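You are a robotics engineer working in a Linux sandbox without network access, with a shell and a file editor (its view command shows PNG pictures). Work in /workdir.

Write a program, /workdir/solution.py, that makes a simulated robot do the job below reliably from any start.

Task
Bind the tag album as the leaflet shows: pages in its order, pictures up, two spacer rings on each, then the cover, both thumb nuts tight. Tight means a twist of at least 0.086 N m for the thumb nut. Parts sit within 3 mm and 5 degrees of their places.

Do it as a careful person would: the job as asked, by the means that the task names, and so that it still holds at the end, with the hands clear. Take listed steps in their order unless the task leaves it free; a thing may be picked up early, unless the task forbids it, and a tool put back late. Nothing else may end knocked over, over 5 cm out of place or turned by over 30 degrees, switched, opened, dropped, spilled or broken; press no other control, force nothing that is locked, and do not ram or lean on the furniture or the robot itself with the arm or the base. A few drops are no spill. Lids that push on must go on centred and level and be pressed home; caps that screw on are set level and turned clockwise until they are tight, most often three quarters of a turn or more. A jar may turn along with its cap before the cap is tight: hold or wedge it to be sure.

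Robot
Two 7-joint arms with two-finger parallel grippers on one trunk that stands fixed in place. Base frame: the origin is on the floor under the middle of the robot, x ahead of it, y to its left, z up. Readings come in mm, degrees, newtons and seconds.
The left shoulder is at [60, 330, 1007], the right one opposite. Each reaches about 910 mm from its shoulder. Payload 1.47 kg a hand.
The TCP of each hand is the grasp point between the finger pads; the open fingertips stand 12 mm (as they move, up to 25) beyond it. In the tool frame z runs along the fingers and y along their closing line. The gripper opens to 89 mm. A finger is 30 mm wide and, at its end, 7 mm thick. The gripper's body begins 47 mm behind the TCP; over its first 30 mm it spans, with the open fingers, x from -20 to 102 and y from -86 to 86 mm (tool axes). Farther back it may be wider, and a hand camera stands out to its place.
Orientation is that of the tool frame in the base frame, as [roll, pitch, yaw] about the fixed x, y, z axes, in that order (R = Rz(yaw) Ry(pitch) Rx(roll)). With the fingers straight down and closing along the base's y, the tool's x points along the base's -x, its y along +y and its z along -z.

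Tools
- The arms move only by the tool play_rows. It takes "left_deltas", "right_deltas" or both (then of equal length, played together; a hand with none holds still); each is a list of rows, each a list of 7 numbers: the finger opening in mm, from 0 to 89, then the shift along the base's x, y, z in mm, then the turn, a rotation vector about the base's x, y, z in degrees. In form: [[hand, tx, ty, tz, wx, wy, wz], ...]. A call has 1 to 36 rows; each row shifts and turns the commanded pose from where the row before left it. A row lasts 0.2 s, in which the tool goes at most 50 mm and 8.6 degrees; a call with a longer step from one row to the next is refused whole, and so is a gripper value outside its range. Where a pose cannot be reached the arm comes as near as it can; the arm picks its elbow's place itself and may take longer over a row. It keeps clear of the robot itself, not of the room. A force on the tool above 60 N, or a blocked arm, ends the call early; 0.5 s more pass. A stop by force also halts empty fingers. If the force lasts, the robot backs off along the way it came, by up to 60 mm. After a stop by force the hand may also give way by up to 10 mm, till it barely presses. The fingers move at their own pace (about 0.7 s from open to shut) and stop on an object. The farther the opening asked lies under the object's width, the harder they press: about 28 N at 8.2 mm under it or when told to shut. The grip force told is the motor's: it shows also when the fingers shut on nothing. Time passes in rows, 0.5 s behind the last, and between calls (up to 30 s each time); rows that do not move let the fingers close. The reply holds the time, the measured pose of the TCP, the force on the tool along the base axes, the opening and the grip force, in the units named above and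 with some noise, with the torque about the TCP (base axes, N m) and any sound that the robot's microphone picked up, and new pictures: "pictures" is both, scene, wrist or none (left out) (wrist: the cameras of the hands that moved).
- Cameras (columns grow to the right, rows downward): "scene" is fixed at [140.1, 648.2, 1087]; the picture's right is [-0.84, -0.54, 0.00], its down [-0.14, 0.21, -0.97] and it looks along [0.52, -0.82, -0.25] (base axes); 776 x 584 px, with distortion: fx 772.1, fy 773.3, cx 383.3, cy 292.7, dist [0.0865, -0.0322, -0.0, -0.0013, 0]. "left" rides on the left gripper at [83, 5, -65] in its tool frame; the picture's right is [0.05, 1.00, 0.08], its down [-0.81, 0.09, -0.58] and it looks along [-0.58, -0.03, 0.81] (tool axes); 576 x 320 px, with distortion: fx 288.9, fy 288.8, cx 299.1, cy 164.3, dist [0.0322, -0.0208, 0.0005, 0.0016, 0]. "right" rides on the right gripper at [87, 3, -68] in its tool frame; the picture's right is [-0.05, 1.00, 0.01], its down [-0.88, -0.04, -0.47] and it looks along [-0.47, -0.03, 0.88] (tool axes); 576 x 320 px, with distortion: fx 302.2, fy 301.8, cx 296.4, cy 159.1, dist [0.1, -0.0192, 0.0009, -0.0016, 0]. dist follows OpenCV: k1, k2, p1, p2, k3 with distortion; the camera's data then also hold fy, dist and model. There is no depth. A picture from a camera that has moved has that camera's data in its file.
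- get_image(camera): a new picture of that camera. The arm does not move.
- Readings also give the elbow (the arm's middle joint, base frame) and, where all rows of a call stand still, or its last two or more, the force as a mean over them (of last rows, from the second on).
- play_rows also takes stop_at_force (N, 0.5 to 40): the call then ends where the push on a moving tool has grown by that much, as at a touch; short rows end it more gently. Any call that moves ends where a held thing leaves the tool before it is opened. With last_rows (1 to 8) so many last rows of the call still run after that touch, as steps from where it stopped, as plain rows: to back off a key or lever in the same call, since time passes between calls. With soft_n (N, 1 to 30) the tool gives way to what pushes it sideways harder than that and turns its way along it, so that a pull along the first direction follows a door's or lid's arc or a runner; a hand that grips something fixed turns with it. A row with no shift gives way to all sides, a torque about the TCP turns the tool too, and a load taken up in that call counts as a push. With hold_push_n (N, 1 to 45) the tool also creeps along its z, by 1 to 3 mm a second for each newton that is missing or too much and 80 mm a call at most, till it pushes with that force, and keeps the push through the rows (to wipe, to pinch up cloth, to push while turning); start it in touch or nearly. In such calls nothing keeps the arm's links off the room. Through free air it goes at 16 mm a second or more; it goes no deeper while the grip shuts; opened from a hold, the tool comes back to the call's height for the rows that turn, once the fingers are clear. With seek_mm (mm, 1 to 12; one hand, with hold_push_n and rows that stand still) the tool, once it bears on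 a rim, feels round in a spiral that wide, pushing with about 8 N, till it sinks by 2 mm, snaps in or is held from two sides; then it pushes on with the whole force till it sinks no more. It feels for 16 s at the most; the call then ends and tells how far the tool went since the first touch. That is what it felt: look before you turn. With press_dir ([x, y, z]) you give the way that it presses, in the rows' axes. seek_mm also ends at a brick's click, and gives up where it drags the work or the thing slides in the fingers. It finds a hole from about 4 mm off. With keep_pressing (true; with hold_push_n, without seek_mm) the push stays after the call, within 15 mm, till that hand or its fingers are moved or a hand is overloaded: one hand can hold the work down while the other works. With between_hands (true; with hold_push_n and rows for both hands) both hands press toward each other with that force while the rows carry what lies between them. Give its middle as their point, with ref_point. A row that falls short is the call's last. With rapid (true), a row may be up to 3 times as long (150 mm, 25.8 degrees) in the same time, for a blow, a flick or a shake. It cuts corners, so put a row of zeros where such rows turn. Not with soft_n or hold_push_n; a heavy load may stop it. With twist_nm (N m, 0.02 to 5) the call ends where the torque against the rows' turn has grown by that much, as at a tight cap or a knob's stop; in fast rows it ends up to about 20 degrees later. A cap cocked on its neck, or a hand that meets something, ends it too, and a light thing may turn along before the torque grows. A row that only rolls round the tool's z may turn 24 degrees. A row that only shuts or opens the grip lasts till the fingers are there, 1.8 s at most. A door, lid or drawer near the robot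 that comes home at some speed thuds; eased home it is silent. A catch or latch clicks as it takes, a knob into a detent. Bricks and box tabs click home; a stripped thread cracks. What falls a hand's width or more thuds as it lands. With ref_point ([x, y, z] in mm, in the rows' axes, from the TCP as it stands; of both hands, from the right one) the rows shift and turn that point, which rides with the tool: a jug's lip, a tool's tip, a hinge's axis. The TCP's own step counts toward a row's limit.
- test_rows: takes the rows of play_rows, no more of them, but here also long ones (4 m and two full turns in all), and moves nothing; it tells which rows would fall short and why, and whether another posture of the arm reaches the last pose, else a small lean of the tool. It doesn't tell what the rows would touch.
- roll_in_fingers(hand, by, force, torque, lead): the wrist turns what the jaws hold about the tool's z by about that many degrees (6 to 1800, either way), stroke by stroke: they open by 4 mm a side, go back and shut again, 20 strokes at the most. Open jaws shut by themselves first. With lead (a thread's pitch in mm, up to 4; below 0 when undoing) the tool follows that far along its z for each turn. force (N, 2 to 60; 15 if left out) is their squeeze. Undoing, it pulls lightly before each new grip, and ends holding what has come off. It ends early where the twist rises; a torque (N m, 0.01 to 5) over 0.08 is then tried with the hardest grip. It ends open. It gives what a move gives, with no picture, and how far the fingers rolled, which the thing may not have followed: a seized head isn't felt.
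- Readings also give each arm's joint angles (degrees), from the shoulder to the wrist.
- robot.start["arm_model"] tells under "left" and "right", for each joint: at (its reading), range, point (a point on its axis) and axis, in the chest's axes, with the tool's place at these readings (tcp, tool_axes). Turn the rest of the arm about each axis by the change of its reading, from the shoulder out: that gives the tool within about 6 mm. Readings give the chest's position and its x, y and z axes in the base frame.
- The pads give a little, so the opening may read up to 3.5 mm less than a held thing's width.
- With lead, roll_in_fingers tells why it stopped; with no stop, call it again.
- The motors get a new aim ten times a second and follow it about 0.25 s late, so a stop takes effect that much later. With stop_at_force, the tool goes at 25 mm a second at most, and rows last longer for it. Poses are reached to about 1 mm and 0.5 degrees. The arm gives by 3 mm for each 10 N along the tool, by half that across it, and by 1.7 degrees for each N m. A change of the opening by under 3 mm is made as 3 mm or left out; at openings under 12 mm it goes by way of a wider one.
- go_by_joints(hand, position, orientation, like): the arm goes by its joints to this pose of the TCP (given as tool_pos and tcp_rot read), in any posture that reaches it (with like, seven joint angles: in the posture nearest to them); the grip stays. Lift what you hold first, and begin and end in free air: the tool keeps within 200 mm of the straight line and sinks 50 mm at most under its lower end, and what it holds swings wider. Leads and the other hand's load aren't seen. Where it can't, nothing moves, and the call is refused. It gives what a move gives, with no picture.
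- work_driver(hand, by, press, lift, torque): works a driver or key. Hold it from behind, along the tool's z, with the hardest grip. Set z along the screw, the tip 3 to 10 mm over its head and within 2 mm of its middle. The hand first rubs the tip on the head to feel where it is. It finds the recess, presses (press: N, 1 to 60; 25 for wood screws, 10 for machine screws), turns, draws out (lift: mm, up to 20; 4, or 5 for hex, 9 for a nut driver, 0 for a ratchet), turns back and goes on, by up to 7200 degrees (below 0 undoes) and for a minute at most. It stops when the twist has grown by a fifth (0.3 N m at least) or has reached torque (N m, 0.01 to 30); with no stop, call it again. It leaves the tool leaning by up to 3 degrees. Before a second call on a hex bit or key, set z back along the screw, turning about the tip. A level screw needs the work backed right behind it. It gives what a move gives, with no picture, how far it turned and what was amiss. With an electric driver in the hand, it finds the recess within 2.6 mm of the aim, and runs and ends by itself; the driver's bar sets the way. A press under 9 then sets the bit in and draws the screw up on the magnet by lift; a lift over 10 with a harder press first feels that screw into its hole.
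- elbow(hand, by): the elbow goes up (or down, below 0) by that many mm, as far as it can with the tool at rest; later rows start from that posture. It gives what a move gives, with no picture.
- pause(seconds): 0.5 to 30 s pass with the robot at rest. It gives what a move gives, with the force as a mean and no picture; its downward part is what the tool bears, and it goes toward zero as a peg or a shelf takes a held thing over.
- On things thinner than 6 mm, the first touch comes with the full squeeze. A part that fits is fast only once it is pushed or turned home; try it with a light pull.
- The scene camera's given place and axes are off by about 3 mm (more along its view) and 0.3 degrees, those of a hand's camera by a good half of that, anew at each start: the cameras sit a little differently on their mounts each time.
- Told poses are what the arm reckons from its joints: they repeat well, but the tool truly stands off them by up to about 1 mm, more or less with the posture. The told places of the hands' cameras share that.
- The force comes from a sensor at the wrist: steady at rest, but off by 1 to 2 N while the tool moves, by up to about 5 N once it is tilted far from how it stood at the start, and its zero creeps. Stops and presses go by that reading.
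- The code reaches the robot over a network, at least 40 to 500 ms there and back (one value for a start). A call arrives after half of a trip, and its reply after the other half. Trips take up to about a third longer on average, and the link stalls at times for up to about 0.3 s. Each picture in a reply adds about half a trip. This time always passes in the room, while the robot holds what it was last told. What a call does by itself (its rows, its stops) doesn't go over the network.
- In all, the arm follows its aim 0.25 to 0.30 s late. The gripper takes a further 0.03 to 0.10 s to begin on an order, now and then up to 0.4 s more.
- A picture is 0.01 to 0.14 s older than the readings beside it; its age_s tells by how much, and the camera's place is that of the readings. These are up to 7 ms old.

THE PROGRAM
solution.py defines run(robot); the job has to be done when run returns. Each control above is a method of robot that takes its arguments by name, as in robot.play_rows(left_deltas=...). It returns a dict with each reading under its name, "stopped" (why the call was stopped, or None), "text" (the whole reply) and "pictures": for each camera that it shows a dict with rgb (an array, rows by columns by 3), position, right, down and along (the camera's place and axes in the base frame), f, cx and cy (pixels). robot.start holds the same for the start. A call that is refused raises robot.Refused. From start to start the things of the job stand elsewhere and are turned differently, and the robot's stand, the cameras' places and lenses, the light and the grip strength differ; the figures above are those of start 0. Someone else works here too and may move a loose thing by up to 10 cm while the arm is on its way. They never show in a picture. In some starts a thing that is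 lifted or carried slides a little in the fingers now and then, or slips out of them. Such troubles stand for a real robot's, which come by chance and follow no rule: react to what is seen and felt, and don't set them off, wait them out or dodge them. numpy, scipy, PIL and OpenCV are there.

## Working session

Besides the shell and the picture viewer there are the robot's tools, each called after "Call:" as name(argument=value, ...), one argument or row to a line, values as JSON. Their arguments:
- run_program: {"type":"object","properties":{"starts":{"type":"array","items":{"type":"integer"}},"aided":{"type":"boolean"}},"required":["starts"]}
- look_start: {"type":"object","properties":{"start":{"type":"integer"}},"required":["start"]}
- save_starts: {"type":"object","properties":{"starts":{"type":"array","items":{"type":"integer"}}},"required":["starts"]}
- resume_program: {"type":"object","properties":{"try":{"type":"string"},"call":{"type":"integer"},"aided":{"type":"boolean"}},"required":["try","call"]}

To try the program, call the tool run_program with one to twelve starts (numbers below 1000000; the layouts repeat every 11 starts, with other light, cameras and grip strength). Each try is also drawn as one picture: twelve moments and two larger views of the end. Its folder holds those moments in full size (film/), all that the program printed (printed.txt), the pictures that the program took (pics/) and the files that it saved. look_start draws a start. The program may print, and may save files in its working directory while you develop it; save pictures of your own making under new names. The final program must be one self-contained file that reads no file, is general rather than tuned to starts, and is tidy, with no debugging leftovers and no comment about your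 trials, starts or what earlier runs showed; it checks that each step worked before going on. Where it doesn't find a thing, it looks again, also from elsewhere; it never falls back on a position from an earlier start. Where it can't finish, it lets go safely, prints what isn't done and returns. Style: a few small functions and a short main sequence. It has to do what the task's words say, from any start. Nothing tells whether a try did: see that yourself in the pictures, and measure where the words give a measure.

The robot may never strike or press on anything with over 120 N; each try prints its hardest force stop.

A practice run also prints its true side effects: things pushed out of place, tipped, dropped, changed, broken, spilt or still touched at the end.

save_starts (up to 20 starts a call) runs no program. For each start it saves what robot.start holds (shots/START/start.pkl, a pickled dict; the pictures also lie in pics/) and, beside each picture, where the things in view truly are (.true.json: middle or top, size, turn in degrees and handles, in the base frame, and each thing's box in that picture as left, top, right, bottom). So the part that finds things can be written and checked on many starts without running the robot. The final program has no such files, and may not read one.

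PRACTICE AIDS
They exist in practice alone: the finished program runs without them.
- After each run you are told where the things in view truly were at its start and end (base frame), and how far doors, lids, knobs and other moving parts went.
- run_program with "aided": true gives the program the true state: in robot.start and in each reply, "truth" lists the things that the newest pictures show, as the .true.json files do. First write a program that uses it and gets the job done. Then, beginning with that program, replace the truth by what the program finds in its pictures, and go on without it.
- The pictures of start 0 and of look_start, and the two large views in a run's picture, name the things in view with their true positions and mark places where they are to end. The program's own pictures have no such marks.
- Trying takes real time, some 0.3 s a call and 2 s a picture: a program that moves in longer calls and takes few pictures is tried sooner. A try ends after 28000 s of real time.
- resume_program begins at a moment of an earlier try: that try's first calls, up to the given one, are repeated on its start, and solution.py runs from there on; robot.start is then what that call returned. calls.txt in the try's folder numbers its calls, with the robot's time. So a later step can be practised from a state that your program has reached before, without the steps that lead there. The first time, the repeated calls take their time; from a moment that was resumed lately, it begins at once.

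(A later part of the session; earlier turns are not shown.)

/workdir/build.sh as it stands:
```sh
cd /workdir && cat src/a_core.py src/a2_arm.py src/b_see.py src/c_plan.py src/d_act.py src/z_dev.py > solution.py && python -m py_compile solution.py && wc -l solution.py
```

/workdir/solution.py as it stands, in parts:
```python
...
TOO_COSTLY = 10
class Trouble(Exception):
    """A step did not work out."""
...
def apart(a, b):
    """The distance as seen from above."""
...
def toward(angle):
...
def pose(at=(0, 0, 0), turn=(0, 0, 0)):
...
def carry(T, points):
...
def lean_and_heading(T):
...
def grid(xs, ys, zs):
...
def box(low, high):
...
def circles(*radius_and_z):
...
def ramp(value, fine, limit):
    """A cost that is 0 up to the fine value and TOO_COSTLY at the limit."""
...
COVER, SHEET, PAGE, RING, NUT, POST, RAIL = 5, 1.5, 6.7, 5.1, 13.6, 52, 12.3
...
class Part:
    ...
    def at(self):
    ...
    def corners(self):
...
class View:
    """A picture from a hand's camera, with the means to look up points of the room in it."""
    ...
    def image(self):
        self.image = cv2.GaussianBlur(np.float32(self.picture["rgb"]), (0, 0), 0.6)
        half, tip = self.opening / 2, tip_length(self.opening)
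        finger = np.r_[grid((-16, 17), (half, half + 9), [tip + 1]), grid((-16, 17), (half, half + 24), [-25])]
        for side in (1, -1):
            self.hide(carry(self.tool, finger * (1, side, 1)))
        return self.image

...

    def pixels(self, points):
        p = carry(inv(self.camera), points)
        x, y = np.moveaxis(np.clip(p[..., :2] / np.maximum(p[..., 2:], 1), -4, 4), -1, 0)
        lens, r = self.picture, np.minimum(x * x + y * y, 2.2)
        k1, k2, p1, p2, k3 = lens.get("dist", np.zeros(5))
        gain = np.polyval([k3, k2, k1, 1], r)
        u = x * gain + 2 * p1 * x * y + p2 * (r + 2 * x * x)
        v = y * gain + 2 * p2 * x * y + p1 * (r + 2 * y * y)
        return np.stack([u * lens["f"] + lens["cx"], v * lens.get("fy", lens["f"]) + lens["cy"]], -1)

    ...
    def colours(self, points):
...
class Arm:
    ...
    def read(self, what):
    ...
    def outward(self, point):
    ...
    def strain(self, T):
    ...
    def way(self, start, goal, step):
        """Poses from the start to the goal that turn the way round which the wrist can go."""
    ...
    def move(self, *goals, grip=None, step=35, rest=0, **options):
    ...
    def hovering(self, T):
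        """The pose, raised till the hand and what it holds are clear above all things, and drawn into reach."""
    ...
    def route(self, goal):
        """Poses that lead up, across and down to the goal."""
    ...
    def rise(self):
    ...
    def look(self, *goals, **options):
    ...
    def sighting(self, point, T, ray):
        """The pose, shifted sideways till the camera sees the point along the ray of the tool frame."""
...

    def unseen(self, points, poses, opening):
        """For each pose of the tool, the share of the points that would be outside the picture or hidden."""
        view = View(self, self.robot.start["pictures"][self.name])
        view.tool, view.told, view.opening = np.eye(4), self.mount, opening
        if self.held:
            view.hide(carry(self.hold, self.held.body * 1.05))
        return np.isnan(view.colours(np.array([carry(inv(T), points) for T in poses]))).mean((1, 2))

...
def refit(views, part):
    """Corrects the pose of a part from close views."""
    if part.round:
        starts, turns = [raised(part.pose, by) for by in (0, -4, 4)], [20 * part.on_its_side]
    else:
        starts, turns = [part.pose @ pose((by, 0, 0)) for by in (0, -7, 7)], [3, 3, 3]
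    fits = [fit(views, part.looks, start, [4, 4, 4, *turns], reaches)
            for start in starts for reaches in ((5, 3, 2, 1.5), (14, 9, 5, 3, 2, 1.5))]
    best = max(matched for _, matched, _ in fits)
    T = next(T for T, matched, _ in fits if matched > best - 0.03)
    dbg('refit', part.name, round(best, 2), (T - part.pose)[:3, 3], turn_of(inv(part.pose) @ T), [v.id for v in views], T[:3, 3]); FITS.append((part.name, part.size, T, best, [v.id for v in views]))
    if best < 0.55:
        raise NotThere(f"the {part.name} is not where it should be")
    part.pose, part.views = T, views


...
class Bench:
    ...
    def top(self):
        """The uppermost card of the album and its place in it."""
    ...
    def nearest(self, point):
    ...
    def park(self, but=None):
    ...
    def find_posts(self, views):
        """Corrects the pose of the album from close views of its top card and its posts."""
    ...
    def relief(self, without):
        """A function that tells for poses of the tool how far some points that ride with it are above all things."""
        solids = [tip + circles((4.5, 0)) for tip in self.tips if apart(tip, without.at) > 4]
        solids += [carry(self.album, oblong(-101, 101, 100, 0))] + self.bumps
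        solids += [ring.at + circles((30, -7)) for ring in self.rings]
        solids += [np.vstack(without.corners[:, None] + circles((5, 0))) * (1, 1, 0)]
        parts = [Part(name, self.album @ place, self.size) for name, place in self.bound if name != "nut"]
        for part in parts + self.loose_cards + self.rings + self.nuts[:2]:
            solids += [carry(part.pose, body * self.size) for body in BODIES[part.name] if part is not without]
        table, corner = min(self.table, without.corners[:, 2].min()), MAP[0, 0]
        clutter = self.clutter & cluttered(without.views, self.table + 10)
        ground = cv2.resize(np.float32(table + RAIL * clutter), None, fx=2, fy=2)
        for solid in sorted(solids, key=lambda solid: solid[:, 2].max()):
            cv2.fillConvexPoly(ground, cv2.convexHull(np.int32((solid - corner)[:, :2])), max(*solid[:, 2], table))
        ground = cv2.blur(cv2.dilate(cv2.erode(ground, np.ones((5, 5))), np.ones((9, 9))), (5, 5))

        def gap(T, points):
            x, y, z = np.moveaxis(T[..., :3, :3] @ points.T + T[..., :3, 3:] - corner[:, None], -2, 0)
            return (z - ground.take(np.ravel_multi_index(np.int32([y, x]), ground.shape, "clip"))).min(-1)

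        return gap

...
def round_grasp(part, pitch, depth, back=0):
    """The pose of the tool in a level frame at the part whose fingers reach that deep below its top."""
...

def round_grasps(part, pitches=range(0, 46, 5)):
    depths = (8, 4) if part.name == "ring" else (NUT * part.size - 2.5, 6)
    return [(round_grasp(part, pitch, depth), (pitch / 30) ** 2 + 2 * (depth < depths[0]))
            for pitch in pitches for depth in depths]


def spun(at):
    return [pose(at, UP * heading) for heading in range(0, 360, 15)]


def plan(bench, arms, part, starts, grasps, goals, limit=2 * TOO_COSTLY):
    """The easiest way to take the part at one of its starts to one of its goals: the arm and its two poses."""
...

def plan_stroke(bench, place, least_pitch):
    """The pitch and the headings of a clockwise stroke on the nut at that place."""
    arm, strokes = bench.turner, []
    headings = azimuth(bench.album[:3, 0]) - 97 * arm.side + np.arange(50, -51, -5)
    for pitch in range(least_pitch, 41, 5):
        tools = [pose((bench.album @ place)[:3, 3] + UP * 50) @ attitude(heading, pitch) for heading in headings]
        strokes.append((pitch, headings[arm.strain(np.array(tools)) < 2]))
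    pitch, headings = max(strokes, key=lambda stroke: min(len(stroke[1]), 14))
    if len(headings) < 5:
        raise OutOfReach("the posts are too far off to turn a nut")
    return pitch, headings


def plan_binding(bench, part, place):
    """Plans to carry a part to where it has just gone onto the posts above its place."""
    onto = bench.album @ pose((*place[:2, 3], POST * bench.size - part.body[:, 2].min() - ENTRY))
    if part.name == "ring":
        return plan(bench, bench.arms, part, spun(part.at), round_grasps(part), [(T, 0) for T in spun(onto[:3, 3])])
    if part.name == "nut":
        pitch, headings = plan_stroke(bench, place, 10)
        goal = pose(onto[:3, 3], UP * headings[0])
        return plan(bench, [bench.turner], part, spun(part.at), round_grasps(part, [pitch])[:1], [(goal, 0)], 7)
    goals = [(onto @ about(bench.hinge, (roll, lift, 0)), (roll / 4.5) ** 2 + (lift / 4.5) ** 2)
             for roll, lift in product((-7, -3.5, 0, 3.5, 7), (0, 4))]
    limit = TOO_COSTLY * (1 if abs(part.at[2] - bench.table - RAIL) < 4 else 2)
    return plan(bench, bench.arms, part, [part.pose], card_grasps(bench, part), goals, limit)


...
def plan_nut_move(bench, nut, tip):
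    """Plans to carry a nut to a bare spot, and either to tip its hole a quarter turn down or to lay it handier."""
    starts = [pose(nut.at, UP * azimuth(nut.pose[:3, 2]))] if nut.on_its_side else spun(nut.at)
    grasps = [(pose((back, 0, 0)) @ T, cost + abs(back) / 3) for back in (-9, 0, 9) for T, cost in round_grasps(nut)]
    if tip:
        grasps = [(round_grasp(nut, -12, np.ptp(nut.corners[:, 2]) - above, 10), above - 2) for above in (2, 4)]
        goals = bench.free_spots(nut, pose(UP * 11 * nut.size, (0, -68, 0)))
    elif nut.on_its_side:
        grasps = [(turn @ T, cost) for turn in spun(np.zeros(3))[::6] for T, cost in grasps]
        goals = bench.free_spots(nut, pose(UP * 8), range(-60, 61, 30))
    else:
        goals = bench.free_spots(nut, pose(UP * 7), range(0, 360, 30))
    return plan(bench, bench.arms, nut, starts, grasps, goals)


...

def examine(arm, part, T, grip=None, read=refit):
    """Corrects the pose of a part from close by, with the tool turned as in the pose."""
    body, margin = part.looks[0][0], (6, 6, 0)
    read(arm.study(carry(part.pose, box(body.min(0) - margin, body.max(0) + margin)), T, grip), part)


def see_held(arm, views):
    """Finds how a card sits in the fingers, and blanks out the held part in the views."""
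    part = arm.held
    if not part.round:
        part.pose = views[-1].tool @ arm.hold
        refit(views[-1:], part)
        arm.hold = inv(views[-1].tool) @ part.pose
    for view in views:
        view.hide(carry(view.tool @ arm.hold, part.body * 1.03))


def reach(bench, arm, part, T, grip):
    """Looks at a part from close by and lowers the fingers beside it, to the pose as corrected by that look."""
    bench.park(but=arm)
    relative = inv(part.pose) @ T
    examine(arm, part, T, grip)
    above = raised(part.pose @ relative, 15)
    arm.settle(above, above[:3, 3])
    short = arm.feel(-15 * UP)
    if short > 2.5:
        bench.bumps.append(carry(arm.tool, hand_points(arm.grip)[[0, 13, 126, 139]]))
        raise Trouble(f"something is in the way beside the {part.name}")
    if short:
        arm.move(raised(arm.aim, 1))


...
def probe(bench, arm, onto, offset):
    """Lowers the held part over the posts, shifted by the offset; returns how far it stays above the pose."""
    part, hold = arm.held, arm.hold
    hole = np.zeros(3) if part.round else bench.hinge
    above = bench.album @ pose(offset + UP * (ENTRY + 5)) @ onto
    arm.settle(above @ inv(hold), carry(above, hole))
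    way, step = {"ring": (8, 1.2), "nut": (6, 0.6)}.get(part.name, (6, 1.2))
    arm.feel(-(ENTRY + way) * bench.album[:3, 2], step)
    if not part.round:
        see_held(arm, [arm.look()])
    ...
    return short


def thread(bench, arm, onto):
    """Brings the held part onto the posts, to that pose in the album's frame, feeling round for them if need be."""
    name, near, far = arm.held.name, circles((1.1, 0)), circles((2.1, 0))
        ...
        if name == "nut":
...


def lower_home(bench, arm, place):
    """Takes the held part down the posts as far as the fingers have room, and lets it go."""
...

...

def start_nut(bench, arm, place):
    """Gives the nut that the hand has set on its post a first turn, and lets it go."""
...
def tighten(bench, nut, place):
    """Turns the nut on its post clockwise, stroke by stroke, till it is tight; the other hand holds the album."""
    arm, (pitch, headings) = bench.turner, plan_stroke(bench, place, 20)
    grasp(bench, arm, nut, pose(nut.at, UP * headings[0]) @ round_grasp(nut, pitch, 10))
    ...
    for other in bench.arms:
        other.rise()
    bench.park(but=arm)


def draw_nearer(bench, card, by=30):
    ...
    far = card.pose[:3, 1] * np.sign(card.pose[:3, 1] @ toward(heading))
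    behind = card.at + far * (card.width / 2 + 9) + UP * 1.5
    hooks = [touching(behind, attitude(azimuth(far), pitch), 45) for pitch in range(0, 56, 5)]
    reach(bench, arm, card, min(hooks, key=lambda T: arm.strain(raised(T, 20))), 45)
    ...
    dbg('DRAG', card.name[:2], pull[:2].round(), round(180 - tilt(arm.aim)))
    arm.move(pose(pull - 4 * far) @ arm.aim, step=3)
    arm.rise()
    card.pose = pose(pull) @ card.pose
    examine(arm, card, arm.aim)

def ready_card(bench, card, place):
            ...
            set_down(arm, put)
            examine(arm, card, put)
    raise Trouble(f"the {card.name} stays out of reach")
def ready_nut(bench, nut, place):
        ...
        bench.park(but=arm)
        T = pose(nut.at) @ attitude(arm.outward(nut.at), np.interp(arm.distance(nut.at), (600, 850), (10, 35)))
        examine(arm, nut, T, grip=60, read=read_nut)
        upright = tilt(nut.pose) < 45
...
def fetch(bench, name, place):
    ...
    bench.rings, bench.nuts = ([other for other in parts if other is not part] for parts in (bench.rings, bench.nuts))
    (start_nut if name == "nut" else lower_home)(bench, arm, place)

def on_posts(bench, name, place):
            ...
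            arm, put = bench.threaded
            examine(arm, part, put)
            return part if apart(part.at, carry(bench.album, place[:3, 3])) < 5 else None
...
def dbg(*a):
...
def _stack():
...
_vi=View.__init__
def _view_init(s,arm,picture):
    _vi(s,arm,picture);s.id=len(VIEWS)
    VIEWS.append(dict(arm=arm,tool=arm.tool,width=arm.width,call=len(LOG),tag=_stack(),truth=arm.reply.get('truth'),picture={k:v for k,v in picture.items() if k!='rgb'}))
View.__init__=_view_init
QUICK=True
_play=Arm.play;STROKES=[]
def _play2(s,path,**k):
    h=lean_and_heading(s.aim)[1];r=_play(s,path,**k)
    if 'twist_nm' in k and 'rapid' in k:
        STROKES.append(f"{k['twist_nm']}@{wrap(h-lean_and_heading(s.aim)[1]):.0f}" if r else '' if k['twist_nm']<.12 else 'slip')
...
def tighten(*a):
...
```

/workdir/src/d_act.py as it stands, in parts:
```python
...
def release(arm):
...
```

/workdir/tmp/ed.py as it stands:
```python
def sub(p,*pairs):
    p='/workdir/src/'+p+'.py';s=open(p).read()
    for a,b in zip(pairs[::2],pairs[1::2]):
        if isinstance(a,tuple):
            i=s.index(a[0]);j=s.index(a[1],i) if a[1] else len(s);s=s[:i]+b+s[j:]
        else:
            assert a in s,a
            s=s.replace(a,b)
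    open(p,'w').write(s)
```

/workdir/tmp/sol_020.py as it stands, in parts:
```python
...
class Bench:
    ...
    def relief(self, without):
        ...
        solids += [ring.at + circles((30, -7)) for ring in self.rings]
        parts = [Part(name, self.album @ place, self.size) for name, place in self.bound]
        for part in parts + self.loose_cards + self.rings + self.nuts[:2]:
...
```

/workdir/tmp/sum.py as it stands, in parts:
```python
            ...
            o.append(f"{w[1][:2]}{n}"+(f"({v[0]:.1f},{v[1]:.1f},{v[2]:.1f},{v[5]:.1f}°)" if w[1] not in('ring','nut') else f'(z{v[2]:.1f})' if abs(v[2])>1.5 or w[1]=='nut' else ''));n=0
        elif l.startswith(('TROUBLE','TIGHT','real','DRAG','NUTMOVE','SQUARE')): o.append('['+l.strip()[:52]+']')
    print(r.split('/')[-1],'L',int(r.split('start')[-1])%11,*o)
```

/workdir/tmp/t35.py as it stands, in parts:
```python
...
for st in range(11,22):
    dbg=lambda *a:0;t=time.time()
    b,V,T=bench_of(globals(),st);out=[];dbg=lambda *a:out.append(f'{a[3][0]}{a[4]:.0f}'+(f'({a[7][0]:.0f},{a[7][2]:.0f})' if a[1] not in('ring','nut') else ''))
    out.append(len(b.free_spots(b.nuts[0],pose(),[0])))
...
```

```bash
cd /workdir; f(){ awk -v a=$2 -v b=$3 '/^  [0-9]+ [lr] /{if($1>=a&&$1<=b) print}' runs/$1/out.txt | sed -E 's/^  ([0-9]+) . \S*\/(\S+)\/play t \S+ rt \S+ p \[\S+ \S+ (\S+)\] F (\[[^]]*\]) \S+ w (\S+) .*\] ?(STOP)?.*/\1 \2 \3 \4 \6/' | tr -d ',' | paste -sd'|'; echo; }; f 021_start1 433 456; f 021_start3 684 701; f 021_start10 531 548; f 021_start2 548 558; f 021_start1 528 548; grep -n "def tighten" -A32 tmp/sol_014.py | head -60
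```

```text
433 settle 844.3 [-0.1 -0.6 -0.6] |434 settle 843.4 [0.0 -0.8 -0.5] |435 settle 843.8 [0.0 -0.8 -0.4] |436 feel 834.3 [0.1 -0.7 0.4] STOP|437 settle 847.4 [-0.1 -0.7 -0.3] |438 settle 842.8 [0.0 -0.9 -0.4] |439 settle 844.4 [0.0 -0.8 -0.4] |440 settle 843.2 [-0.2 -0.8 -0.3] |441 settle 843.7 [0.2 -1.1 -0.4] |442 feel 833.3 [0.6 -0.8 0.9] STOP|443 settle 847.4 [-0.1 -0.9 -1.7] |444 settle 844.5 [0.2 -0.4 -0.8] |445 settle 843.4 [-0.1 -0.3 -1.0] |446 settle 843.1 [0.1 -0.6 -1.7] |447 feel 833.4 [0.6 -0.3 0.6] STOP|448 settle 846.2 [-0.2 -0.4 -1.6] |449 settle 843.0 [0.5 -0.3 -0.9] |450 settle 842.7 [0.1 -0.4 -1.0] |451 settle 844.4 [0.0 -0.2 -1.0] |452 settle 842.9 [0.2 -0.6 -1.4] |453 feel 833.7 [0.1 -0.7 0.3] STOP|454 settle 846.9 [0.2 -0.6 -1.8] |455 settle 843.8 [0.3 -0.7 -1.0] |456 settle 843.6 [0.5 -0.5 -1.3] 

684 settle 853.8 [0.7 -0.4 0.2] |685 settle 854.2 [0.5 -0.2 0.3] |686 settle 854.3 [1.0 -0.1 0.0] |687 feel 844.6 [0.4 -0.2 0.8] STOP|688 settle 857.8 [1.0 -0.1 0.0] |689 settle 853.9 [0.8 -0.2 0.5] |690 feel 842.9 [-0.2 -0.1 2.0] |691 settle 859.3 [0.5 -0.1 -1.8] |692 settle 855.2 [0.3 0.2 -2.1] |693 settle 853.8 [0.7 -0.1 -2.0] |694 settle 853.9 [0.5 -0.2 -2.3] |695 feel 842.8 [0.8 0.1 -0.3] |696 start_nut 842.8 [0.8 -0.1 0.3] |697 release 841.6 [0.8 -0.2 0.6] |698 rise 857.3 [0.7 -0.1 0.2] |699 rise 868.6 [0.6 -0.4 0.5] |700 look 868.9 [0.8 -0.4 0.2] |701 look 868.7 [0.5 -0.1 0.7] 

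531 settle 838.0 [-0.5 0.4 -0.6] |532 settle 837.2 [-0.6 0.5 -0.7] |533 settle 837.6 [-0.8 0.5 -0.7] |534 feel 829.3 [-0.5 0.4 0.0] STOP|535 settle 840.0 [-0.8 0.8 -1.1] |536 settle 837.0 [-0.5 0.5 -0.5] |537 feel 827.9 [1.3 -0.3 -0.4] STOP|538 settle 843.4 [-0.6 0.6 -0.8] |539 settle 837.6 [-0.6 0.6 -0.7] |540 settle 837.0 [-0.6 0.6 -0.7] |541 feel 829.5 [2.1 -1.1 -2.8] STOP|542 settle 843.9 [-0.1 0.1 -0.4] |543 settle 838.3 [-0.8 0.6 -0.6] |544 settle 837.2 [-0.2 0.5 -0.8] |545 settle 837.2 [-0.5 0.7 -0.7] |546 settle 837.5 [-0.6 0.7 -1.1] |547 feel 831.6 [-0.6 0.6 0.1] STOP|548 settle 840.1 [-0.6 0.6 -0.9] 

548 settle 830.0 [0.9 -1.2 -0.8] |549 settle 830.9 [0.9 -1.6 -0.8] |550 settle 829.3 [0.5 -0.4 -0.7] |551 feel 822.5 [0.6 -0.9 0.2] STOP|552 settle 833.1 [0.2 -0.8 -1.3] |553 settle 829.8 [0.4 -1.1 -0.6] |554 feel 822.3 [0.8 -1.5 0.0] STOP|555 settle 833.5 [1.0 -0.5 -0.7] |556 settle 830.0 [0.7 -1.0 -0.7] |557 settle 829.8 [0.7 -1.0 -0.9] |558 feel 819.8 [0.3 -0.2 0.0] STOP

528 settle 842.6 [-0.4 -0.7 -1.0] |529 settle 838.1 [-0.2 -1.1 -1.0] |530 settle 839.3 [-0.2 -0.9 -0.9] |531 feel 831.3 [-0.3 -0.8 -0.1] STOP|532 settle 842.2 [0.3 -0.7 -0.4] |533 settle 838.4 [-0.1 -0.7 -0.7] |534 feel 830.9 [-0.2 -0.9 0.2] STOP|535 settle 842.1 [0.0 -1.0 -0.7] |536 settle 838.4 [-0.1 -0.8 -0.7] |537 feel 831.2 [-0.3 -0.6 0.3] STOP|538 settle 841.3 [0.0 -1.0 -0.8] |539 settle 837.9 [-0.2 -0.8 -1.0] |540 settle 839.0 [0.0 -0.7 -0.8] |541 feel 831.0 [-0.3 -0.8 0.1] STOP|542 settle 841.2 [0.0 -0.8 -1.6] |543 settle 838.6 [-0.5 -1.0 -0.9] |544 settle 838.3 [-0.3 -0.7 -0.9] |545 settle 838.0 [-0.3 -0.8 -1.0] |546 feel 830.9 [-0.2 -0.8 0.3] STOP|547 settle 841.8 [-0.3 -0.6 -1.1] |548 settle 838.0 [0.1 -1.1 -0.8] 

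922:def tighten(bench, arm, place):
923-    """Turns the nut that the hand has set on its post clockwise, stroke by stroke, till it is tight."""
924-    pitch, headings = plan_stroke(bench, place)
925-    nut, at = arm.held, arm.aim[:3, 3].copy()
926-    lowest = (bench.album @ place)[2, 3] + round_grasp(nut, pitch, 10)[2, 3]
927-    hold_album(bench, next(other for other in bench.arms if other is not arm))
928-    arm.held = None
929-    for stroke in range(int(9 * 360 / np.ptp(headings))):
930-        if arm.move(*(pose(at) @ attitude(heading, pitch) for heading in headings[1:]), twist_nm=0.15):
931-            break
932-        arm.move(grip=nut.width + 7)
933-        at[2] = max(at[2] - np.ptp(headings) / 360, lowest)
934-        arm.move(*(pose(at) @ attitude(heading, pitch) for heading in headings[-2::-1]))
935-        arm.move(grip=nut.width - 10, rest=2)
936-        if arm.width < nut.width - 4:
937-            raise Trouble("the nut has left its post")
938-    else:
939-        raise Trouble("the nut does not get tight")
940-    dbg('TIGHT', stroke, np.ptp(headings), pitch)
941-    release(arm)
942-    bench.park(but=arm)
943-
944-
945-def draw_nearer(bench, card, by=30):
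946-    """Draws a card toward the robot under the fingertips, after any card that lies in its way."""
947-    arm = min(bench.arms, key=lambda arm: arm.distance(card.at))
948-    heading = arm.outward(card.at)
949-    for other in bench.loose_cards:
950-        ahead, aside, _ = carry(inv(pose(card.at, UP * heading)), other.at)
951-        if -card.width - by - 25 < ahead < 0 and abs(aside) < 100 and other is not card:
952-            draw_nearer(bench, other, by)
953-    bench.park(but=arm)
954-    top = UP * card.body[:, 2].max()
```

```bash
cd /workdir; grep -n "def plan_stroke" -A14 tmp/sol_014.py; grep -n "def hold_album" -A14 tmp/sol_014.py; grep -h "^TIGHT" runs/01[4-8]*/out.txt; ls tmp | tr '\n' ' '; for r in 015_start6 016_start6 017_start6; do echo $r; grep -c . runs/$r/out.txt; grep -v "^  [0-9]" runs/$r/out.txt | grep -v "^settle\|^study" | cut -c1-200 | tail -8; done
```

```text
770:def plan_stroke(bench, place):
771-    """The pitch and the headings of a clockwise stroke on the nut at that place."""
772-    arm, strokes = bench.turner, []
773-    middle = azimuth(bench.album[:3, 0]) - 97 * arm.side
774-    for pitch in range(20, 41, 5):
775-        headings = middle + np.arange(50, -51, -5)
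776-        tools = [pose((bench.album @ place)[:3, 3] + UP * 50) @ attitude(heading, pitch) for heading in headings]
777-        strokes.append((pitch, headings[arm.strain(np.array(tools)) < 2]))
778-    pitch, headings = max(strokes, key=lambda stroke: min(len(stroke[1]), 14))
779-    if len(headings) < 5:
780-        raise OutOfReach("the posts are too far off to turn a nut")
781-    return pitch, headings
782-
783-
784-def plan_binding(bench, part, place):
905:def hold_album(bench, arm):
906-    """Presses a hand on the cover's far part, leaning away from the posts, so that the album cannot turn."""
907-    spot, away = carry(bench.top[0].pose, np.array([-35, 0, COVER]) * bench.size), azimuth(-bench.album[:3, 0])
908-    leans = [pose(turn=30 * toward(away + 90 + arm.side * by)) @ attitude(away - 25 * arm.side) for by in (20, 40, 60)]
909-    presses = [touching(spot + 8 * UP, T, 0) for T in leans]
910-    arm.move(*arm.route(min(presses, key=arm.strain)), grip=0)
911-    if not arm.feel(-16 * UP):
912-        raise Trouble("the cover is not under the hand")
913-    arm.move(rest=5, hold_push_n=8, press_dir=[0, 0, -1], keep_pressing=True)
914-
915-
916-def touching(spot, T, opening):
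917-    """The pose of the tool, turned as given, in which its fingertips rest on the spot."""
918-    points = carry(T, hand_points(opening))
919-    return pose(spot - points[points[:, 2] < points[:, 2].min() + 0.1].mean(0)) @ T
TIGHT 23 100.0 20
TIGHT 22 100.0 20
TIGHT 27 90.0 20
TIGHT 23 100.0 20
TIGHT 2:slip 3
TIGHT 2:slip 3
a.png a_core_old.py b_see_old.py bad.py cal.pkl cal1.py cands.pkl dev.py ed.py exp.py fits.py js.py known.py leaf0.png lg.py ln.sh m.png mont.py nt.py o0.png o1.png off.py ortho0.py prof.py rt.py scenes0.png scenes1.png scenes2.png scenes3.png sol_014.py sol_020.py sum.py t1.py t10.py t11.py t12.py t13.py t14.py t15.pkl t15.py t16.py t17.py t18.py t19.py t2.py t20.py t21.py t22.py t23.py t24.py t25.py t26.py t27.py t28.py t29.py t3.py t30.py t31.py t32.py t33.py t34.py t35.py t36.py t37.py t38.py t39.py t4.py t40.py t41.py t42.py t5.py t6.py t7.py t8.py t9.py tr.py vw.py work0.png z.png 015_start6
39
right_width: 0.0
right_grip_force: 17.9
right_joint angles: [15.8, 48.0, 2.7, 77.4, 34.2, 39.9, 59.0]
right_elbow: [303.0, -259.1, 1163.9]
left joints allow a turn about the tool's z of: [150.0, -230.0]
chest position: [-0.2, 0.2, 1007.1]
chest axes: [[1.0, 0.0, 0.0002], [0.0, 1.0, -0.0001], [-0.0002, 0.0001, 1.0]]
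real 428.1903266906738 cpu 0.911584285
016_start6
181
right_wrist_torque: [0.12, -0.03, 0.01]
right_width: 0.0
right_grip_force: 19.5
right_joint angles: [15.7, 47.3, 2.9, 78.4, 34.4, 39.3, 58.7]
right_elbow: [300.9, -258.9, 1167.2]
chest position: [-0.2, 0.1, 1007.1]
chest axes: [[1.0, 0.0, 0.0002], [0.0, 1.0, 0.0], [-0.0002, 0.0, 1.0]]
real 2322.253632545471 cpu 1.59106234
017_start6grep: runs/017_start6/out.txt: No such file or directory
grep: runs/017_start6/out.txt: No such file or directory
```

```bash
cd /workdir; cat tmp/t37.py; python tmp/lg.py 021_start9 486 520 J | cut -c1-150; grep -h "start_nut" runs/02*/out.txt | grep -v "release\|rise" | cut -c1-170
```

```text
import pickle,sys,numpy as np
D=pickle.load(open(f'runs/{sys.argv[1]}/views.pkl','rb'));last={}
for d in D:
    for t in d['truth'] or []:
        if any(k in t['name'] for k in sys.argv[2].split(',')):
            key=t['name'];v=np.r_[t['centre'],t['yaw']]
            if not any(np.abs(v-w).max()<1.1 for w in last.setdefault(key,[])): print(d['call'],d['tag'][-30:],key,v,t.get('size'));last[key].append(v)
print({t['name'] for d in D for t in d['truth'] or []})
486 l probe/settle [723.7 -75.4 851.2] w16.4 [37 62 -2 47 -19 55 53] 
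487 l probe/settle [723.5 -75.6 846.6] w16.4 [37 63 -2 47 -19 55 54] 
488 l probe/settle [723.1 -76.5 847.9] w16.4 [37 63 -2 45 -19 56 53] 
489 l probe/settle [722.9 -76.4 846.4] w16.4 [37 64 -3 45 -19 56 54] 
490 l probe/settle [723.7 -75.6 847.1] w16.4 [37 63 -3 46 -19 56 54] 
491 l probe/feel [723.7 -75.6 839.0] w16.4 [37 64 -3 46 -19 55 54] STOP row
    THREAD nut (4.5, 0, 0) 3.1 
492 l probe/settle [722.7 -81.2 850.5] w16.4 [37 64 -3 43 -19 57 53] 
493 l probe/settle [723.2 -80.7 846.1] w16.4 [37 65 -3 43 -19 57 53] 
494 l probe/feel [723.6 -80.8 835.9] w16.4 [37 65 -3 44 -19 56 54] STOP row
    THREAD nut 0 0.1 
495 l fetch/start_nut [723.7 -80.6 835.7] w16.4 [14 63 30 56 -16 45 -28] 
496 l start_nut/release [723.7 -80.7 835.7] w24.8 [14 63 30 56 -16 45 -28] 
497 l release/rise [723.0 -81.1 851.4] w24.8 [14 62 30 56 -16 46 -28] 
498 l release/rise [722.8 -80.7 860.9] w24.8 [14 61 30 55 -16 47 -28] 
499 l study/look [676.1 -121.3 861.7] w24.8 [42 57 -2 55 -21 54 60] 
500 l study/look [646.0 -45.7 861.2] w24.8 [39 39 -3 86 -24 40 62] 
    refit nut 0.76 [ 0.67 -0.71 -1.92] [-0. 0. 0.] [233, 234] [724.16 -80.44 812.52] 
501 l study/look [646.0 -45.8 861.2] w24.8 [39 39 -3 86 -24 40 62] 
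502 l study/look [676.7 -122.3 861.3] w24.8 [42 57 -2 54 -21 54 60] 
    refit nut 0.78 [-0.02 0.15 0.32] [-0. 0. 0.] [236, 237] [724.14 -80.29 812.84] 
503 l reach/settle [723.5 -79.2 856.6] w24.8 [36 62 -2 48 -19 54 54] 
504 l reach/settle [723.3 -79.8 852.9] w24.8 [37 62 -2 48 -20 54 54] 
505 l reach/settle [724.3 -80.1 853.7] w24.8 [37 62 -2 47 -20 54 54] 
506 l reach/feel [723.9 -80.2 838.3] w24.8 [37 63 -2 48 -20 53 55] 
507 l tighten/grasp [723.9 -80.2 838.5] w16.4 [37 63 -2 48 -20 53 55] 
508 r tighten/hold_album [520.0 -480.1 1007.1] w0.0 [-14 -6 -5 119 3 57 -21] 
509 r hold_album/press [695.8 -171.6 838.3] w0.0 [2 35 7 96 36 38 50] 
510 r hold_album/press [695.8 -171.7 832.6] w0.0 [2 36 7 96 36 37 50] 
511 r hold_album/press [696.6 -172.0 828.3] F[-1.1 -0.1 6.1] w0.0 [2 36 8 96 36 36 49] 
512 r hold_album/press [696.6 -172.0 828.3] F[-1.1 0.2 5.9] w0.0 [2 36 8 97 36 36 49] 
513 r hold_album/press [696.3 -171.9 828.3] F[-0.6 -0.2 6.0] w0.0 [2 36 8 97 37 36 49] 
514 l tighten/resists [723.7 -80.2 838.4] w16.4 [12 63 32 56 -19 45 -27] 
515 l tighten/resists [725.2 -79.6 841.2] F[0.7 1.4 2.3] w16.4 [36 63 -1 47 -20 54 55] 
516 l tighten/resists [723.8 -81.4 841.1] F[1.5 -3.0 0.6] w16.4 [13 63 31 56 -17 45 -28] 
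517 l tighten/resists [725.8 -79.0 840.7] F[1.4 1.4 1.6] w16.4 [36 63 0 47 -21 53 55] 
518 l tighten/resists [724.1 -82.2 840.5] F[2.9 -2.9 -0.1] w16.4 [13 63 32 56 -18 45 -28] 
519 l tighten/release [723.8 -82.4 839.1] w25.5 [13 63 31 55 -18 45 -27] 
520 l release/rise [723.9 -79.9 854.2] w25.5 [13 62 32 56 -18 46 -27] 
  515 l bind/fetch/start_nut/play t 1012.4 rt 42.7 p [735.4, -97.2, 832.8] F [0.0, 0.7, 0.6] 0.04 w 16.4 27.8 J [12, 68, 37, 52, -21, 42, -31] 
  574 l bind/fetch/start_nut/play t 1131.5 rt 42.8 p [699.9, -92.9, 833.5] F [-0.3, -0.3, 0.6] 0.02 w 16.8 27.4 J [12, 65, 39, 54, -29, 53, -22] 
  554 l bind/fetch/start_nut/play t 1212.1 rt 97.9 p [759.3, 101.2, 823.8] F [0.8, -1.7, 2.7] 0.03 w 16.1 20.7 J [14, 61, 5, 50, 3, 62, -47] 
  691 l bind/fetch/start_nut/play t 1447.2 rt 70.1 p [744.9, 168.5, 844.3] F [-0.5, 0.2, 4.0] 0.02 w 18.1 26.7 J [7, 48, 8, 70, 0, 54, -33] 
  522 l bind/fetch/start_nut/play t 1246.6 rt 55.0 p [747.4, -7.4, 820.3] F [0.6, -0.2, -0.2] -0.02 w 16.4 25.9 J [-133, -72, 124, 53, 71, 65, -56] 
  576 l bind/fetch/start_nut/play t 1375.5 rt 61.0 p [711.6, -8.5, 820.2] F [0.0, -0.8, 0.2] 0.01 w 16.7 27.7 J [-129, -72, 119, 52, 66, 74, -52] 
  501 l bind/fetch/start_nut/play t 1005.5 rt 73.0 p [741.3, 144.8, 836.5] F [-1.1, 3.3, 0.0] 0.06 w 16.8 17.9 J [9, 50, 7, 66, 2, 56, -46] 
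  570 l bind/fetch/start_nut/play t 1256.0 rt 19.5 p [783.1, 216.6, 827.2] F [-0.1, -1.1, 0.2] 0.05 w 17.5 21.0 J [5, 47, 7, 79, -16, 34, 7] STOP row 2 (left hand): the t
  731 l bind/fetch/start_nut/play t 1617.5 rt 106.6 p [753.8, 257.2, 829.5] F [0.2, 0.0, -1.3] 0.0 w 17.5 20.6 J [-16, 64, 42, 51, -28, 74, -84] 
  483 l bind/fetch/start_nut/play t 950.2 rt 51.3 p [739.9, 152.1, 827.7] F [1.9, -1.8, -0.1] 0.05 w 17.2 25.4 J [1, 51, 18, 70, -10, 53, -34] 
  559 l bind/fetch/start_nut/play t 1210.5 rt 76.8 p [758.3, 101.9, 819.2] F [0.7, -0.6, -0.5] 0.04 w 15.6 21.9 J [6, 62, 22, 50, -13, 63, -40] 
  620 l bind/fetch/start_nut/play t 1348.3 rt 96.3 p [723.1, 104.1, 820.1] F [0.4, -0.7, 0.3] 0.02 w 15.6 21.8 J [-4, 56, 35, 68, -25, 57, -33] 
  547 l bind/fetch/start_nut/play t 1131.2 rt 71.5 p [741.9, 169.1, 842.4] F [1.2, -0.4, 3.4] 0.01 w 18.1 24.4 J [-2, 49, 21, 71, -12, 54, -27] 
  696 l bind/fetch/start_nut/play t 1465.9 rt 59.3 p [703.8, 162.9, 842.8] F [0.8, -0.1, 0.3] 0.0 w 18.1 26.6 J [2, 40, 14, 85, -5, 48, -30] 
  539 l bind/fetch/start_nut/play t 1091.1 rt 82.0 p [740.7, 144.9, 831.7] F [-1.1, -0.7, -0.3] 0.03 w 16.8 20.5 J [-4, 54, 29, 67, -19, 57, -36] 
  491 l bind/fetch/start_nut/play t 1088.7 rt 75.6 p [729.1, 169.3, 837.6] F [-1.0, -1.5, -1.1] 0.01 w 17.3 24.6 J [-10, 50, 33, 74, -23, 55, -28] 
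  552 l bind/fetch/start_nut/play t 1227.6 rt 92.5 p [692.6, 164.9, 837.9] F [2.5, -1.1, -2.2] 0.03 w 17.6 24.1 J [-18, 46, 42, 86, -29, 51, -22] 
  495 l bind/fetch/start_nut/play t 1117.9 rt 46.7 p [723.7, -80.6, 835.7] F [-0.8, 0.2, 0.3] 0.02 w 16.4 21.5 J [14, 63, 30, 56, -16, 45, -28] 
  553 l bind/fetch/start_nut/play t 1251.1 rt 46.1 p [688.8, -77.0, 834.8] F [-1.1, 0.2, 0.2] 0.01 w 16.4 22.1 J [17, 60, 27, 57, -18, 54, -24] 
```

```bash
cd /workdir; cp solution.py tmp/sol_021.py; cd tmp; python - <<'E'
from ed import sub
sub('a2_arm',
('    def unseen(self',None),
'''    def unseen(self, points, T, opening, screens):
        """The share of the points that would be outside the picture or hidden, with the tool in that pose."""
        view = View(self, self.robot.start["pictures"][self.name])
        view.tool, view.told, view.opening = T, T @ self.mount, opening
        view.hide(*screens)
        if self.held:
            view.hide(carry(T @ self.hold, self.held.body * 1.05))
        return np.isnan(view.colours(points)).mean()

    def study(self, points, T, grip=None, screens=()):
        """Two views of the points with the tool turned as in the pose, so that the arm's own errors cancel there."""
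        rays = grid(np.linspace(-0.2, -0.95, 6), np.linspace(-0.9, 0.9, 13), [1])
        poses = np.array([self.sighting(points.mean(0), self.hovering(T), ray) for ray in rays])
        steep = -rays @ T[2, :3] / norm(rays, axis=1)
        cost = self.strain(poses) + ramp(steep, 1, 0.3) + ramp(norm(rays - (-0.43, 0, 1), axis=1), 0, 2)
        cost += [TOO_COSTLY * self.unseen(points, T, grip or self.width, screens) for T in poses]
        pairs = cost + cost[:, None] + ramp(norm(rays - rays[:, None], axis=2), 0.7, 0)
        chosen = poses[list(np.unravel_index(pairs.argmin(), pairs.shape))]
        dbg('study', *rays[list(np.unravel_index(pairs.argmin(), pairs.shape))], pairs.min())
        return [self.look(*self.route(T), grip=grip).hide(*screens)
                for T in sorted(chosen, key=lambda T: norm(T - self.aim))]
''')
sub('a_core',
('        for side in (1, -1):\n            self.hide(','    def pixels('),
'''        return self.hide(carry(self.tool, finger), carry(self.tool, finger * (1, -1, 1))).image

    def hide(self, *bodies):
        for points in bodies:
            cv2.fillConvexPoly(self.image, cv2.convexHull(np.int32(self.pixels(points).round())), (np.nan,) * 3)
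        return self

''')
sub('c_plan',
' for name, place in self.bound if name != "nut"]',' for name, place in self.bound]',
('def round_grasps(','def spun('),
'''def round_grasps(part):
    """Grasps on a ring or nut with their costs; near a wall it can be taken with the edges of the pads."""
    depths = (8, 4) if part.name == "ring" else (NUT * part.size - 2.5, 6)
    for pitch, depth in product(range(0, 46, 5), depths):
        cost = (pitch / 30) ** 2 + 2 * (depth < depths[0])
        yield round_grasp(part, pitch, depth), cost
        for back in (-12.5, -7, 7, 12.5) if pitch <= 10 else ():
            yield round_grasp(part, pitch, depth, back - pitch * 0.4), cost + abs(back) / 4 + pitch / 10


''',
('    if part.name == "ring":\n        return plan(bench, bench.arms, part, spun','    goals = [(onto @ about'),
'''    if part.round:
        grasps, limit = round_grasps(part), 2 * TOO_COSTLY
        if part.name == "nut":
            deep = NUT * part.size - 2.5
            grasps, limit = [(round_grasp(part, pitch, deep), (pitch / 20) ** 2) for pitch in range(0, 31, 5)], 7
        return plan(bench, bench.arms, part, spun(part.at), grasps, [(T, 0) for T in spun(onto[:3, 3])], limit)
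''',
'def plan_stroke(bench, place, least_pitch):','def plan_stroke(bench, place):',
'range(least_pitch, 41, 5)','range(20, 41, 5)',
'''    grasps = [(pose((back, 0, 0)) @ T, cost + abs(back) / 3) for back in (-9, 0, 9) for T, cost in round_grasps(nut)]
''','''    grasps = list(round_grasps(nut))
''')
sub('d_act',
('def examine(','def see_held'),
'''def examine(bench, arm, part, T, grip=None, read=refit):
    """Corrects the pose of a part from close by, with the tool turned as in the pose."""
    bench.park(but=arm)
    body, margin, (top, _) = part.looks[0][0], (6, 6, 0), bench.top
    screens = [top.corners] if part.corners[:, 2].max() < top.at[2] else []
    read(arm.study(carry(part.pose, box(body.min(0) - margin, body.max(0) + margin)), T, grip, screens), part)


''',
'''    bench.park(but=arm)
    relative = inv(part.pose) @ T
    examine(arm,''','''    relative = inv(part.pose) @ T
    examine(bench, arm,''',
'"nut": (6, 0.6)','"nut": (8, 0.6)',
('def thread(','def lower_home'),
'''def aim_at_posts(bench, arm, onto):
    landmarks = np.r_[carry(bench.top[0].pose, box((-25, -23, PAGE), (66, 23, PAGE))), np.repeat(bench.tips, 15, 0)]
    views = arm.study(landmarks, bench.album @ onto @ inv(arm.hold))
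    see_held(arm, views)
    bench.find_posts(views)


def thread(bench, arm, onto):
    """Brings the held card or ring onto the posts, to that pose in the album's frame, feeling round if need be."""
    name, near, far = arm.held.name, circles((1.1, 0)), circles((2.1, 0))
    for offsets in (near[::6], np.r_[near[3::6], far[::3]]):
        aim_at_posts(bench, arm, onto)
        if any(probe(bench, arm, onto, offset) < (-1.2 if name == "ring" else 1.8) for offset in (0, *offsets)):
            return
    raise Trouble(f"the {name} does not go onto its post")


def seat_nut(bench, arm, onto):
    """Feels for the place where the held nut sinks deeper than beside its hole, and presses it onto the thread."""
    aim_at_posts(bench, arm, onto)
    beside = probe(bench, arm, onto, (4.5, 0, 0))
    for offset in (0, *circles((1.1, 0))[::6], *circles((2.1, 0))[::3]):
        if probe(bench, arm, onto, offset) < beside - 0.7:
            arm.move(rest=4, hold_push_n=8, press_dir=[0, 0, -1])
            return
    raise Trouble("the nut does not go onto its post")


''',
('def start_nut(','def tighten('),'',
'plan_stroke(bench, place, 20)','plan_stroke(bench, place)',
'''        other.rise()
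    bench.park(but=arm)
''','''        other.rise()
''',
('def draw_nearer(','    behind = card.at'),
'''def draw_nearer(bench, card, by=25):
    """Draws a card along its rails toward the robot, after any card that lies in its way."""
    arm = bench.nearest(card.at)
    heading = arm.outward(card.at)
    far = card.pose[:3, 1] * np.sign(card.pose[:3, 1] @ toward(heading))
    for other in bench.loose_cards:
        room = (card.at - other.at) @ far - card.width - 17
        if -card.width < room < by and apart(card.at, other.at) < 130:
            draw_nearer(bench, other, by - room + 3)
''',
'for pitch in range(0, 56, 5)]','for pitch in range(25, 56, 5)]',
'pull - 4 * far','pull - 8 * far',
'examine(arm, card, arm.aim)','examine(bench, arm, card, arm.aim)',
'examine(arm, card, put)','examine(bench, arm, card, put)',
'''        bench.park(but=arm)
        T = pose(nut.at)''','''        T = pose(nut.at)''',
'examine(arm, nut,','examine(bench, arm, nut,',
'examine(arm, part, put)','examine(bench, arm, part, put)',
'''    thread(bench, arm, onto)
    bench.threaded''','''    (seat_nut if name == "nut" else thread)(bench, arm, onto)
    bench.threaded''',
'(start_nut if name == "nut" else lower_home)(bench, arm, place)','lower_home(bench, arm, place)')
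sub('z_dev',
'''    _vi(s,arm,picture);s.id=len(VIEWS)
''','''    _vi(s,arm,picture);s.id=len(VIEWS)
    if len(VIEWS)>1 and 'index' not in picture: return
''',
'''    h=lean_and_heading(s.aim)[1];r=_play(s,path,**k)
''','''    if DROP and s.held and ('study' in _stack() or 'take' in _stack()) and RNG.random()<DROP*(.3 if 'take' in _stack() else 1):
        i=RNG.integers(len(path));dbg('DROPPING',s.held.name,path[i][1][:3,3].round())
        path=path[:i+1]+[(s.held.width+6,T) for _,T in (path[i:]+path[-1:]*2)[:2]]
    h=lean_and_heading(s.aim)[1];r=_play(s,path,**k)
''',
'QUICK=True\n','QUICK=True;DROP=0\n',
'''    t=time.time()
    try: _run''','''    global RNG
    t=time.time();RNG=np.random.default_rng(int(robot.start['pictures']['left']['rgb'].sum()))
    try: _run''')
E
cd ..; sed -i "s/'SQUARE'/'DROPPING'/" tmp/sum.py; sh build.sh; cat tmp/t35.py; time python tmp/t35.py 2>&1 | tail -40 | cut -c1-220
```

```text
1312 solution.py
import sys;sys.path.insert(0,'tmp')
from off import *
import warnings;warnings.simplefilter('ignore')
boot(globals())
for st in range(11,22):
    dbg=lambda *a:0;t=time.time()
    b,V,T=bench_of(globals(),st);out=[];dbg=lambda *a:out.append(f'{a[3][0]}{a[4]:.0f}'+(f'({a[7][0]:.0f},{a[7][2]:.0f})' if a[1] not in('ring','nut') else ''))
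    out.append(len(b.free_spots(b.nuts[0],pose(),[0])))
    for nut in b.nuts[:2]:
        out.append('| n');nut.pose[2,3]=max(nut.at[2],b.table+6.8*b.size)
        try: plan_binding(b,nut,list(steps(b.size))[-1][1])
        except OutOfReach:
            with suppress(OutOfReach): plan_nut_move(b,nut,False)
    b.nuts=[]
    for n,place in steps(b.size):
      if n in b.cards:
        c=b.cards[n];out.append('| '+n[:2])
        try: plan_binding(b,c,place)
        except OutOfReach:
            with suppress(OutOfReach): arm,pick,put=plan_relay(b,c,place);c.pose=raised(put@inv(pick)@c.pose,-6);plan_binding(b,c,place)
        c.pose=b.album@place
      elif n=='ring':
        with suppress(OutOfReach): plan_binding(b,b.rings[0],place)
        b.rings.pop(0)
      b.bound.append((n,place))
    print('L',st%11,round(time.time()-t),*out)
L 0 11 26 | n l26 l4 | n l1 | bl r4(9,20) r0 r0 | or r0(-6,16) r0 r0 | pu r1(5,19) r0 r0 | ye r1(5,19) r0 r0 | re r0(-7,19) r0 r0 | fr r15(12,22)
L 1 10 22 | n l1 | n r3 | bl l0(5,19) l0 l0 | or l1(10,20) l0 l0 | pu l0(5,19) l0 l0 | ye l0(5,19) l0 l0 | re r1(-12,19) l0 l0 | fr r3(-10,21)
L 2 9 25 | n r2 | n l1 | bl l1(1,20) l0 l0 | or r1(-25,20) l0 l0 | pu l10(5,18) l0 l0 | ye l134(-31,20) l11(-37,25) l0 l0 | re r3(-19,20) l0 l0 | fr r2(-24,20)
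L 3 10 27 | n l1 | n r2 | bl l0(3,18) l0 l0 | or l0(-3,18) l0 l0 | pu r10(-34,19) l0 l0 | ye r10(-34,19) r7(-32,19) r10(-56,19) l0 l0 | re l2(-2,22) l0 l0 | fr r213(-50,22) r207(-44,22)
L 4 8 20 | n l0 | n l0 | bl l2(21,19) r0 l0 | or r0(-11,19) r0 l0 | pu r0(-11,19) r0 l0 | ye l2(21,19) r0 l0 | re l2(23,20) r0 l0 | fr r0(-17,22)
L 5 11 16 | n r0 | n l2 | bl r0(-6,19) r0 r0 | or l97(20,19) l64(-36,19) r0 r0 | pu r1(5,17) r0 r0 | ye l15(6,19) l2(-18,22) r2(-48,19) r0 r0 | re l3(15,19) r0 r0 | fr r0(-11,22)
L 6 8 26 | n l1 | n l21 l3 | bl l2(21,20) l0 l0 | or r1(-17,20) l0 l0 | pu l2(19,20) l0 l0 | ye l4(-9,18) l0 l0 | re r1(-21,20) l0 l0 | fr r2(-45,23)
L 7 8 12 | n l20 l8 | n r2 | bl r2(-17,20) l0 l0 | or l2(-19,20) l0 l0 | pu l0(-3,18) l0 l0 | ye l0(-3,18) l0 l0 | re l2(-13,18) l0 l0 | fr r1(-15,23)
L 8 10 21 | n l0 | n r2 | bl l1(17,20) l0 l0 | or l0(-5,17) l0 l0 | pu l0(-5,17) l0 l0 | ye r4(-25,20) l0 l0 | re l1(-7,17) l0 l0 | fr r124(-1,20) r4(26,23) l1(24,23)
L 9 10 26 | n r0 | n r0 | bl r0(0,17) r0 r0 | or r2(13,20) r0 r0 | pu l8(27,19) r0 r0 | ye r0(-6,17) r0 r0 | re l3(21,19) r0 r0 | fr r0(12,20)
L 10 9 20 | n l2 | n l2 | bl l0(-3,18) l0 l0 | or r6(-15,19) l0 l0 | pu l1(6,16) l0 l0 | ye r4(-22,19) l0 l0 | re l0(-3,18) l0 l0 | fr l27(56,22) l28(56,22)
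real	1m43.958s
user	1m37.891s
sys	0m7.269s
```

```bash
cd /workdir/tmp; python - <<'E'
from ed import sub
sub('c_plan',
'''        for back in (-12.5, -7, 7, 12.5) if pitch <= 10 else ():
            yield round_grasp(part, pitch, depth, back - pitch * 0.4), cost + abs(back) / 4 + pitch / 10
''','''        for back in (-12.5, -7, 7, 12.5):
            if pitch <= 20 and depth - (13 - back) * np.radians(pitch) > 2:
                yield round_grasp(part, pitch, depth, back - 0.38 * pitch), cost + 1 + abs(back) / 4
''')
sub('d_act',
('    for offset in (0, *circles((1.1, 0))[::6]','def lower_home'),
'''    for offset in (0, *circles((1.1, 0))[::6], *circles((2.1, 0))[3::6]):
        if probe(bench, arm, onto, offset) < beside - 0.7:
            break
    arm.move(rest=4, hold_push_n=8, press_dir=[0, 0, -1])
    release(arm)


''',
('    (seat_nut if name','def on_posts'),
'''    bench.rings, bench.nuts = ([other for other in parts if other is not part] for parts in (bench.rings, bench.nuts))
    if name == "nut":
        aim_at_posts(bench, arm, onto)
        bench.threaded = arm, put
        seat_nut(bench, arm, onto)
    else:
        thread(bench, arm, onto)
        bench.threaded = arm, put
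        lower_home(bench, arm, place)


''',
'''    aim_at_posts(bench, arm, onto)
    beside =''','''    beside =''')
E
cd ..; sh build.sh; python -c "import solution"; python tmp/t35.py 2>&1 | tail -11 | cut -c1-120
```

```text
1317 solution.py
L 0 9 26 | n l26 l4 | n l1 | bl r4(9,20) r0 r0 | or r0(-6,16) r0 r0 | pu r1(5,19) r0 r0 | ye r1(5,19) r0 r0 | re r0(-7,1
L 1 9 22 | n l1 | n r3 | bl l0(5,19) l0 l0 | or l1(10,20) l0 l0 | pu l0(5,19) l0 l0 | ye l0(5,19) l0 l0 | re r1(-12,19) 
L 2 8 25 | n r2 | n l1 | bl l1(1,20) l0 l0 | or r1(-25,20) l0 l0 | pu l10(5,18) l0 l0 | ye l134(-31,20) l11(-37,25) l0 l
L 3 10 27 | n l1 | n r2 | bl l0(3,18) l0 l0 | or l0(-3,18) l0 l0 | pu r10(-34,19) l0 l0 | ye r10(-34,19) r7(-32,19) r10(
L 4 8 20 | n l0 | n l0 | bl l2(21,19) r0 l0 | or r0(-11,19) r0 l0 | pu r0(-11,19) r0 l0 | ye l2(21,19) r0 l0 | re l2(23,
L 5 10 16 | n r0 | n l2 | bl r0(-6,19) r0 r0 | or l97(20,19) l64(-36,19) r0 r0 | pu r1(5,17) r0 r0 | ye l15(6,19) l2(-18
L 6 8 26 | n l1 | n l21 l3 | bl l2(21,20) l0 l0 | or r1(-17,20) l0 l0 | pu l2(19,20) l0 l0 | ye l4(-9,18) l0 l0 | re r1(
L 7 9 12 | n l20 l7 | n r2 | bl r2(-17,20) l0 l0 | or l2(-19,20) l0 l0 | pu l0(-3,18) l0 l0 | ye l0(-3,18) l0 l0 | re l2
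L 8 10 21 | n l0 | n r2 | bl l1(17,20) l0 l0 | or l0(-5,17) l0 l0 | pu l0(-5,17) l0 l0 | ye r4(-25,20) l0 l0 | re l1(-7,
L 9 10 26 | n r0 | n r0 | bl r0(0,17) r0 r0 | or r2(13,20) r0 r0 | pu l8(27,19) r0 r0 | ye r0(-6,17) r0 r0 | re l3(21,19
L 10 9 20 | n l2 | n l2 | bl l0(-3,18) l0 l0 | or r6(-15,19) l0 l0 | pu l1(6,16) l0 l0 | ye r4(-22,19) l0 l0 | re l0(-3,
```

```bash
cd /workdir; sed -i 's/^QUICK=True;DROP=0/QUICK=False;DROP=0/' src/z_dev.py; sh build.sh; python -c "import solution"; nproc; df -h . | tail -1
```

```text
1317 solution.py
2
/dev/vda        252G  3.5G   78G   5% /
```

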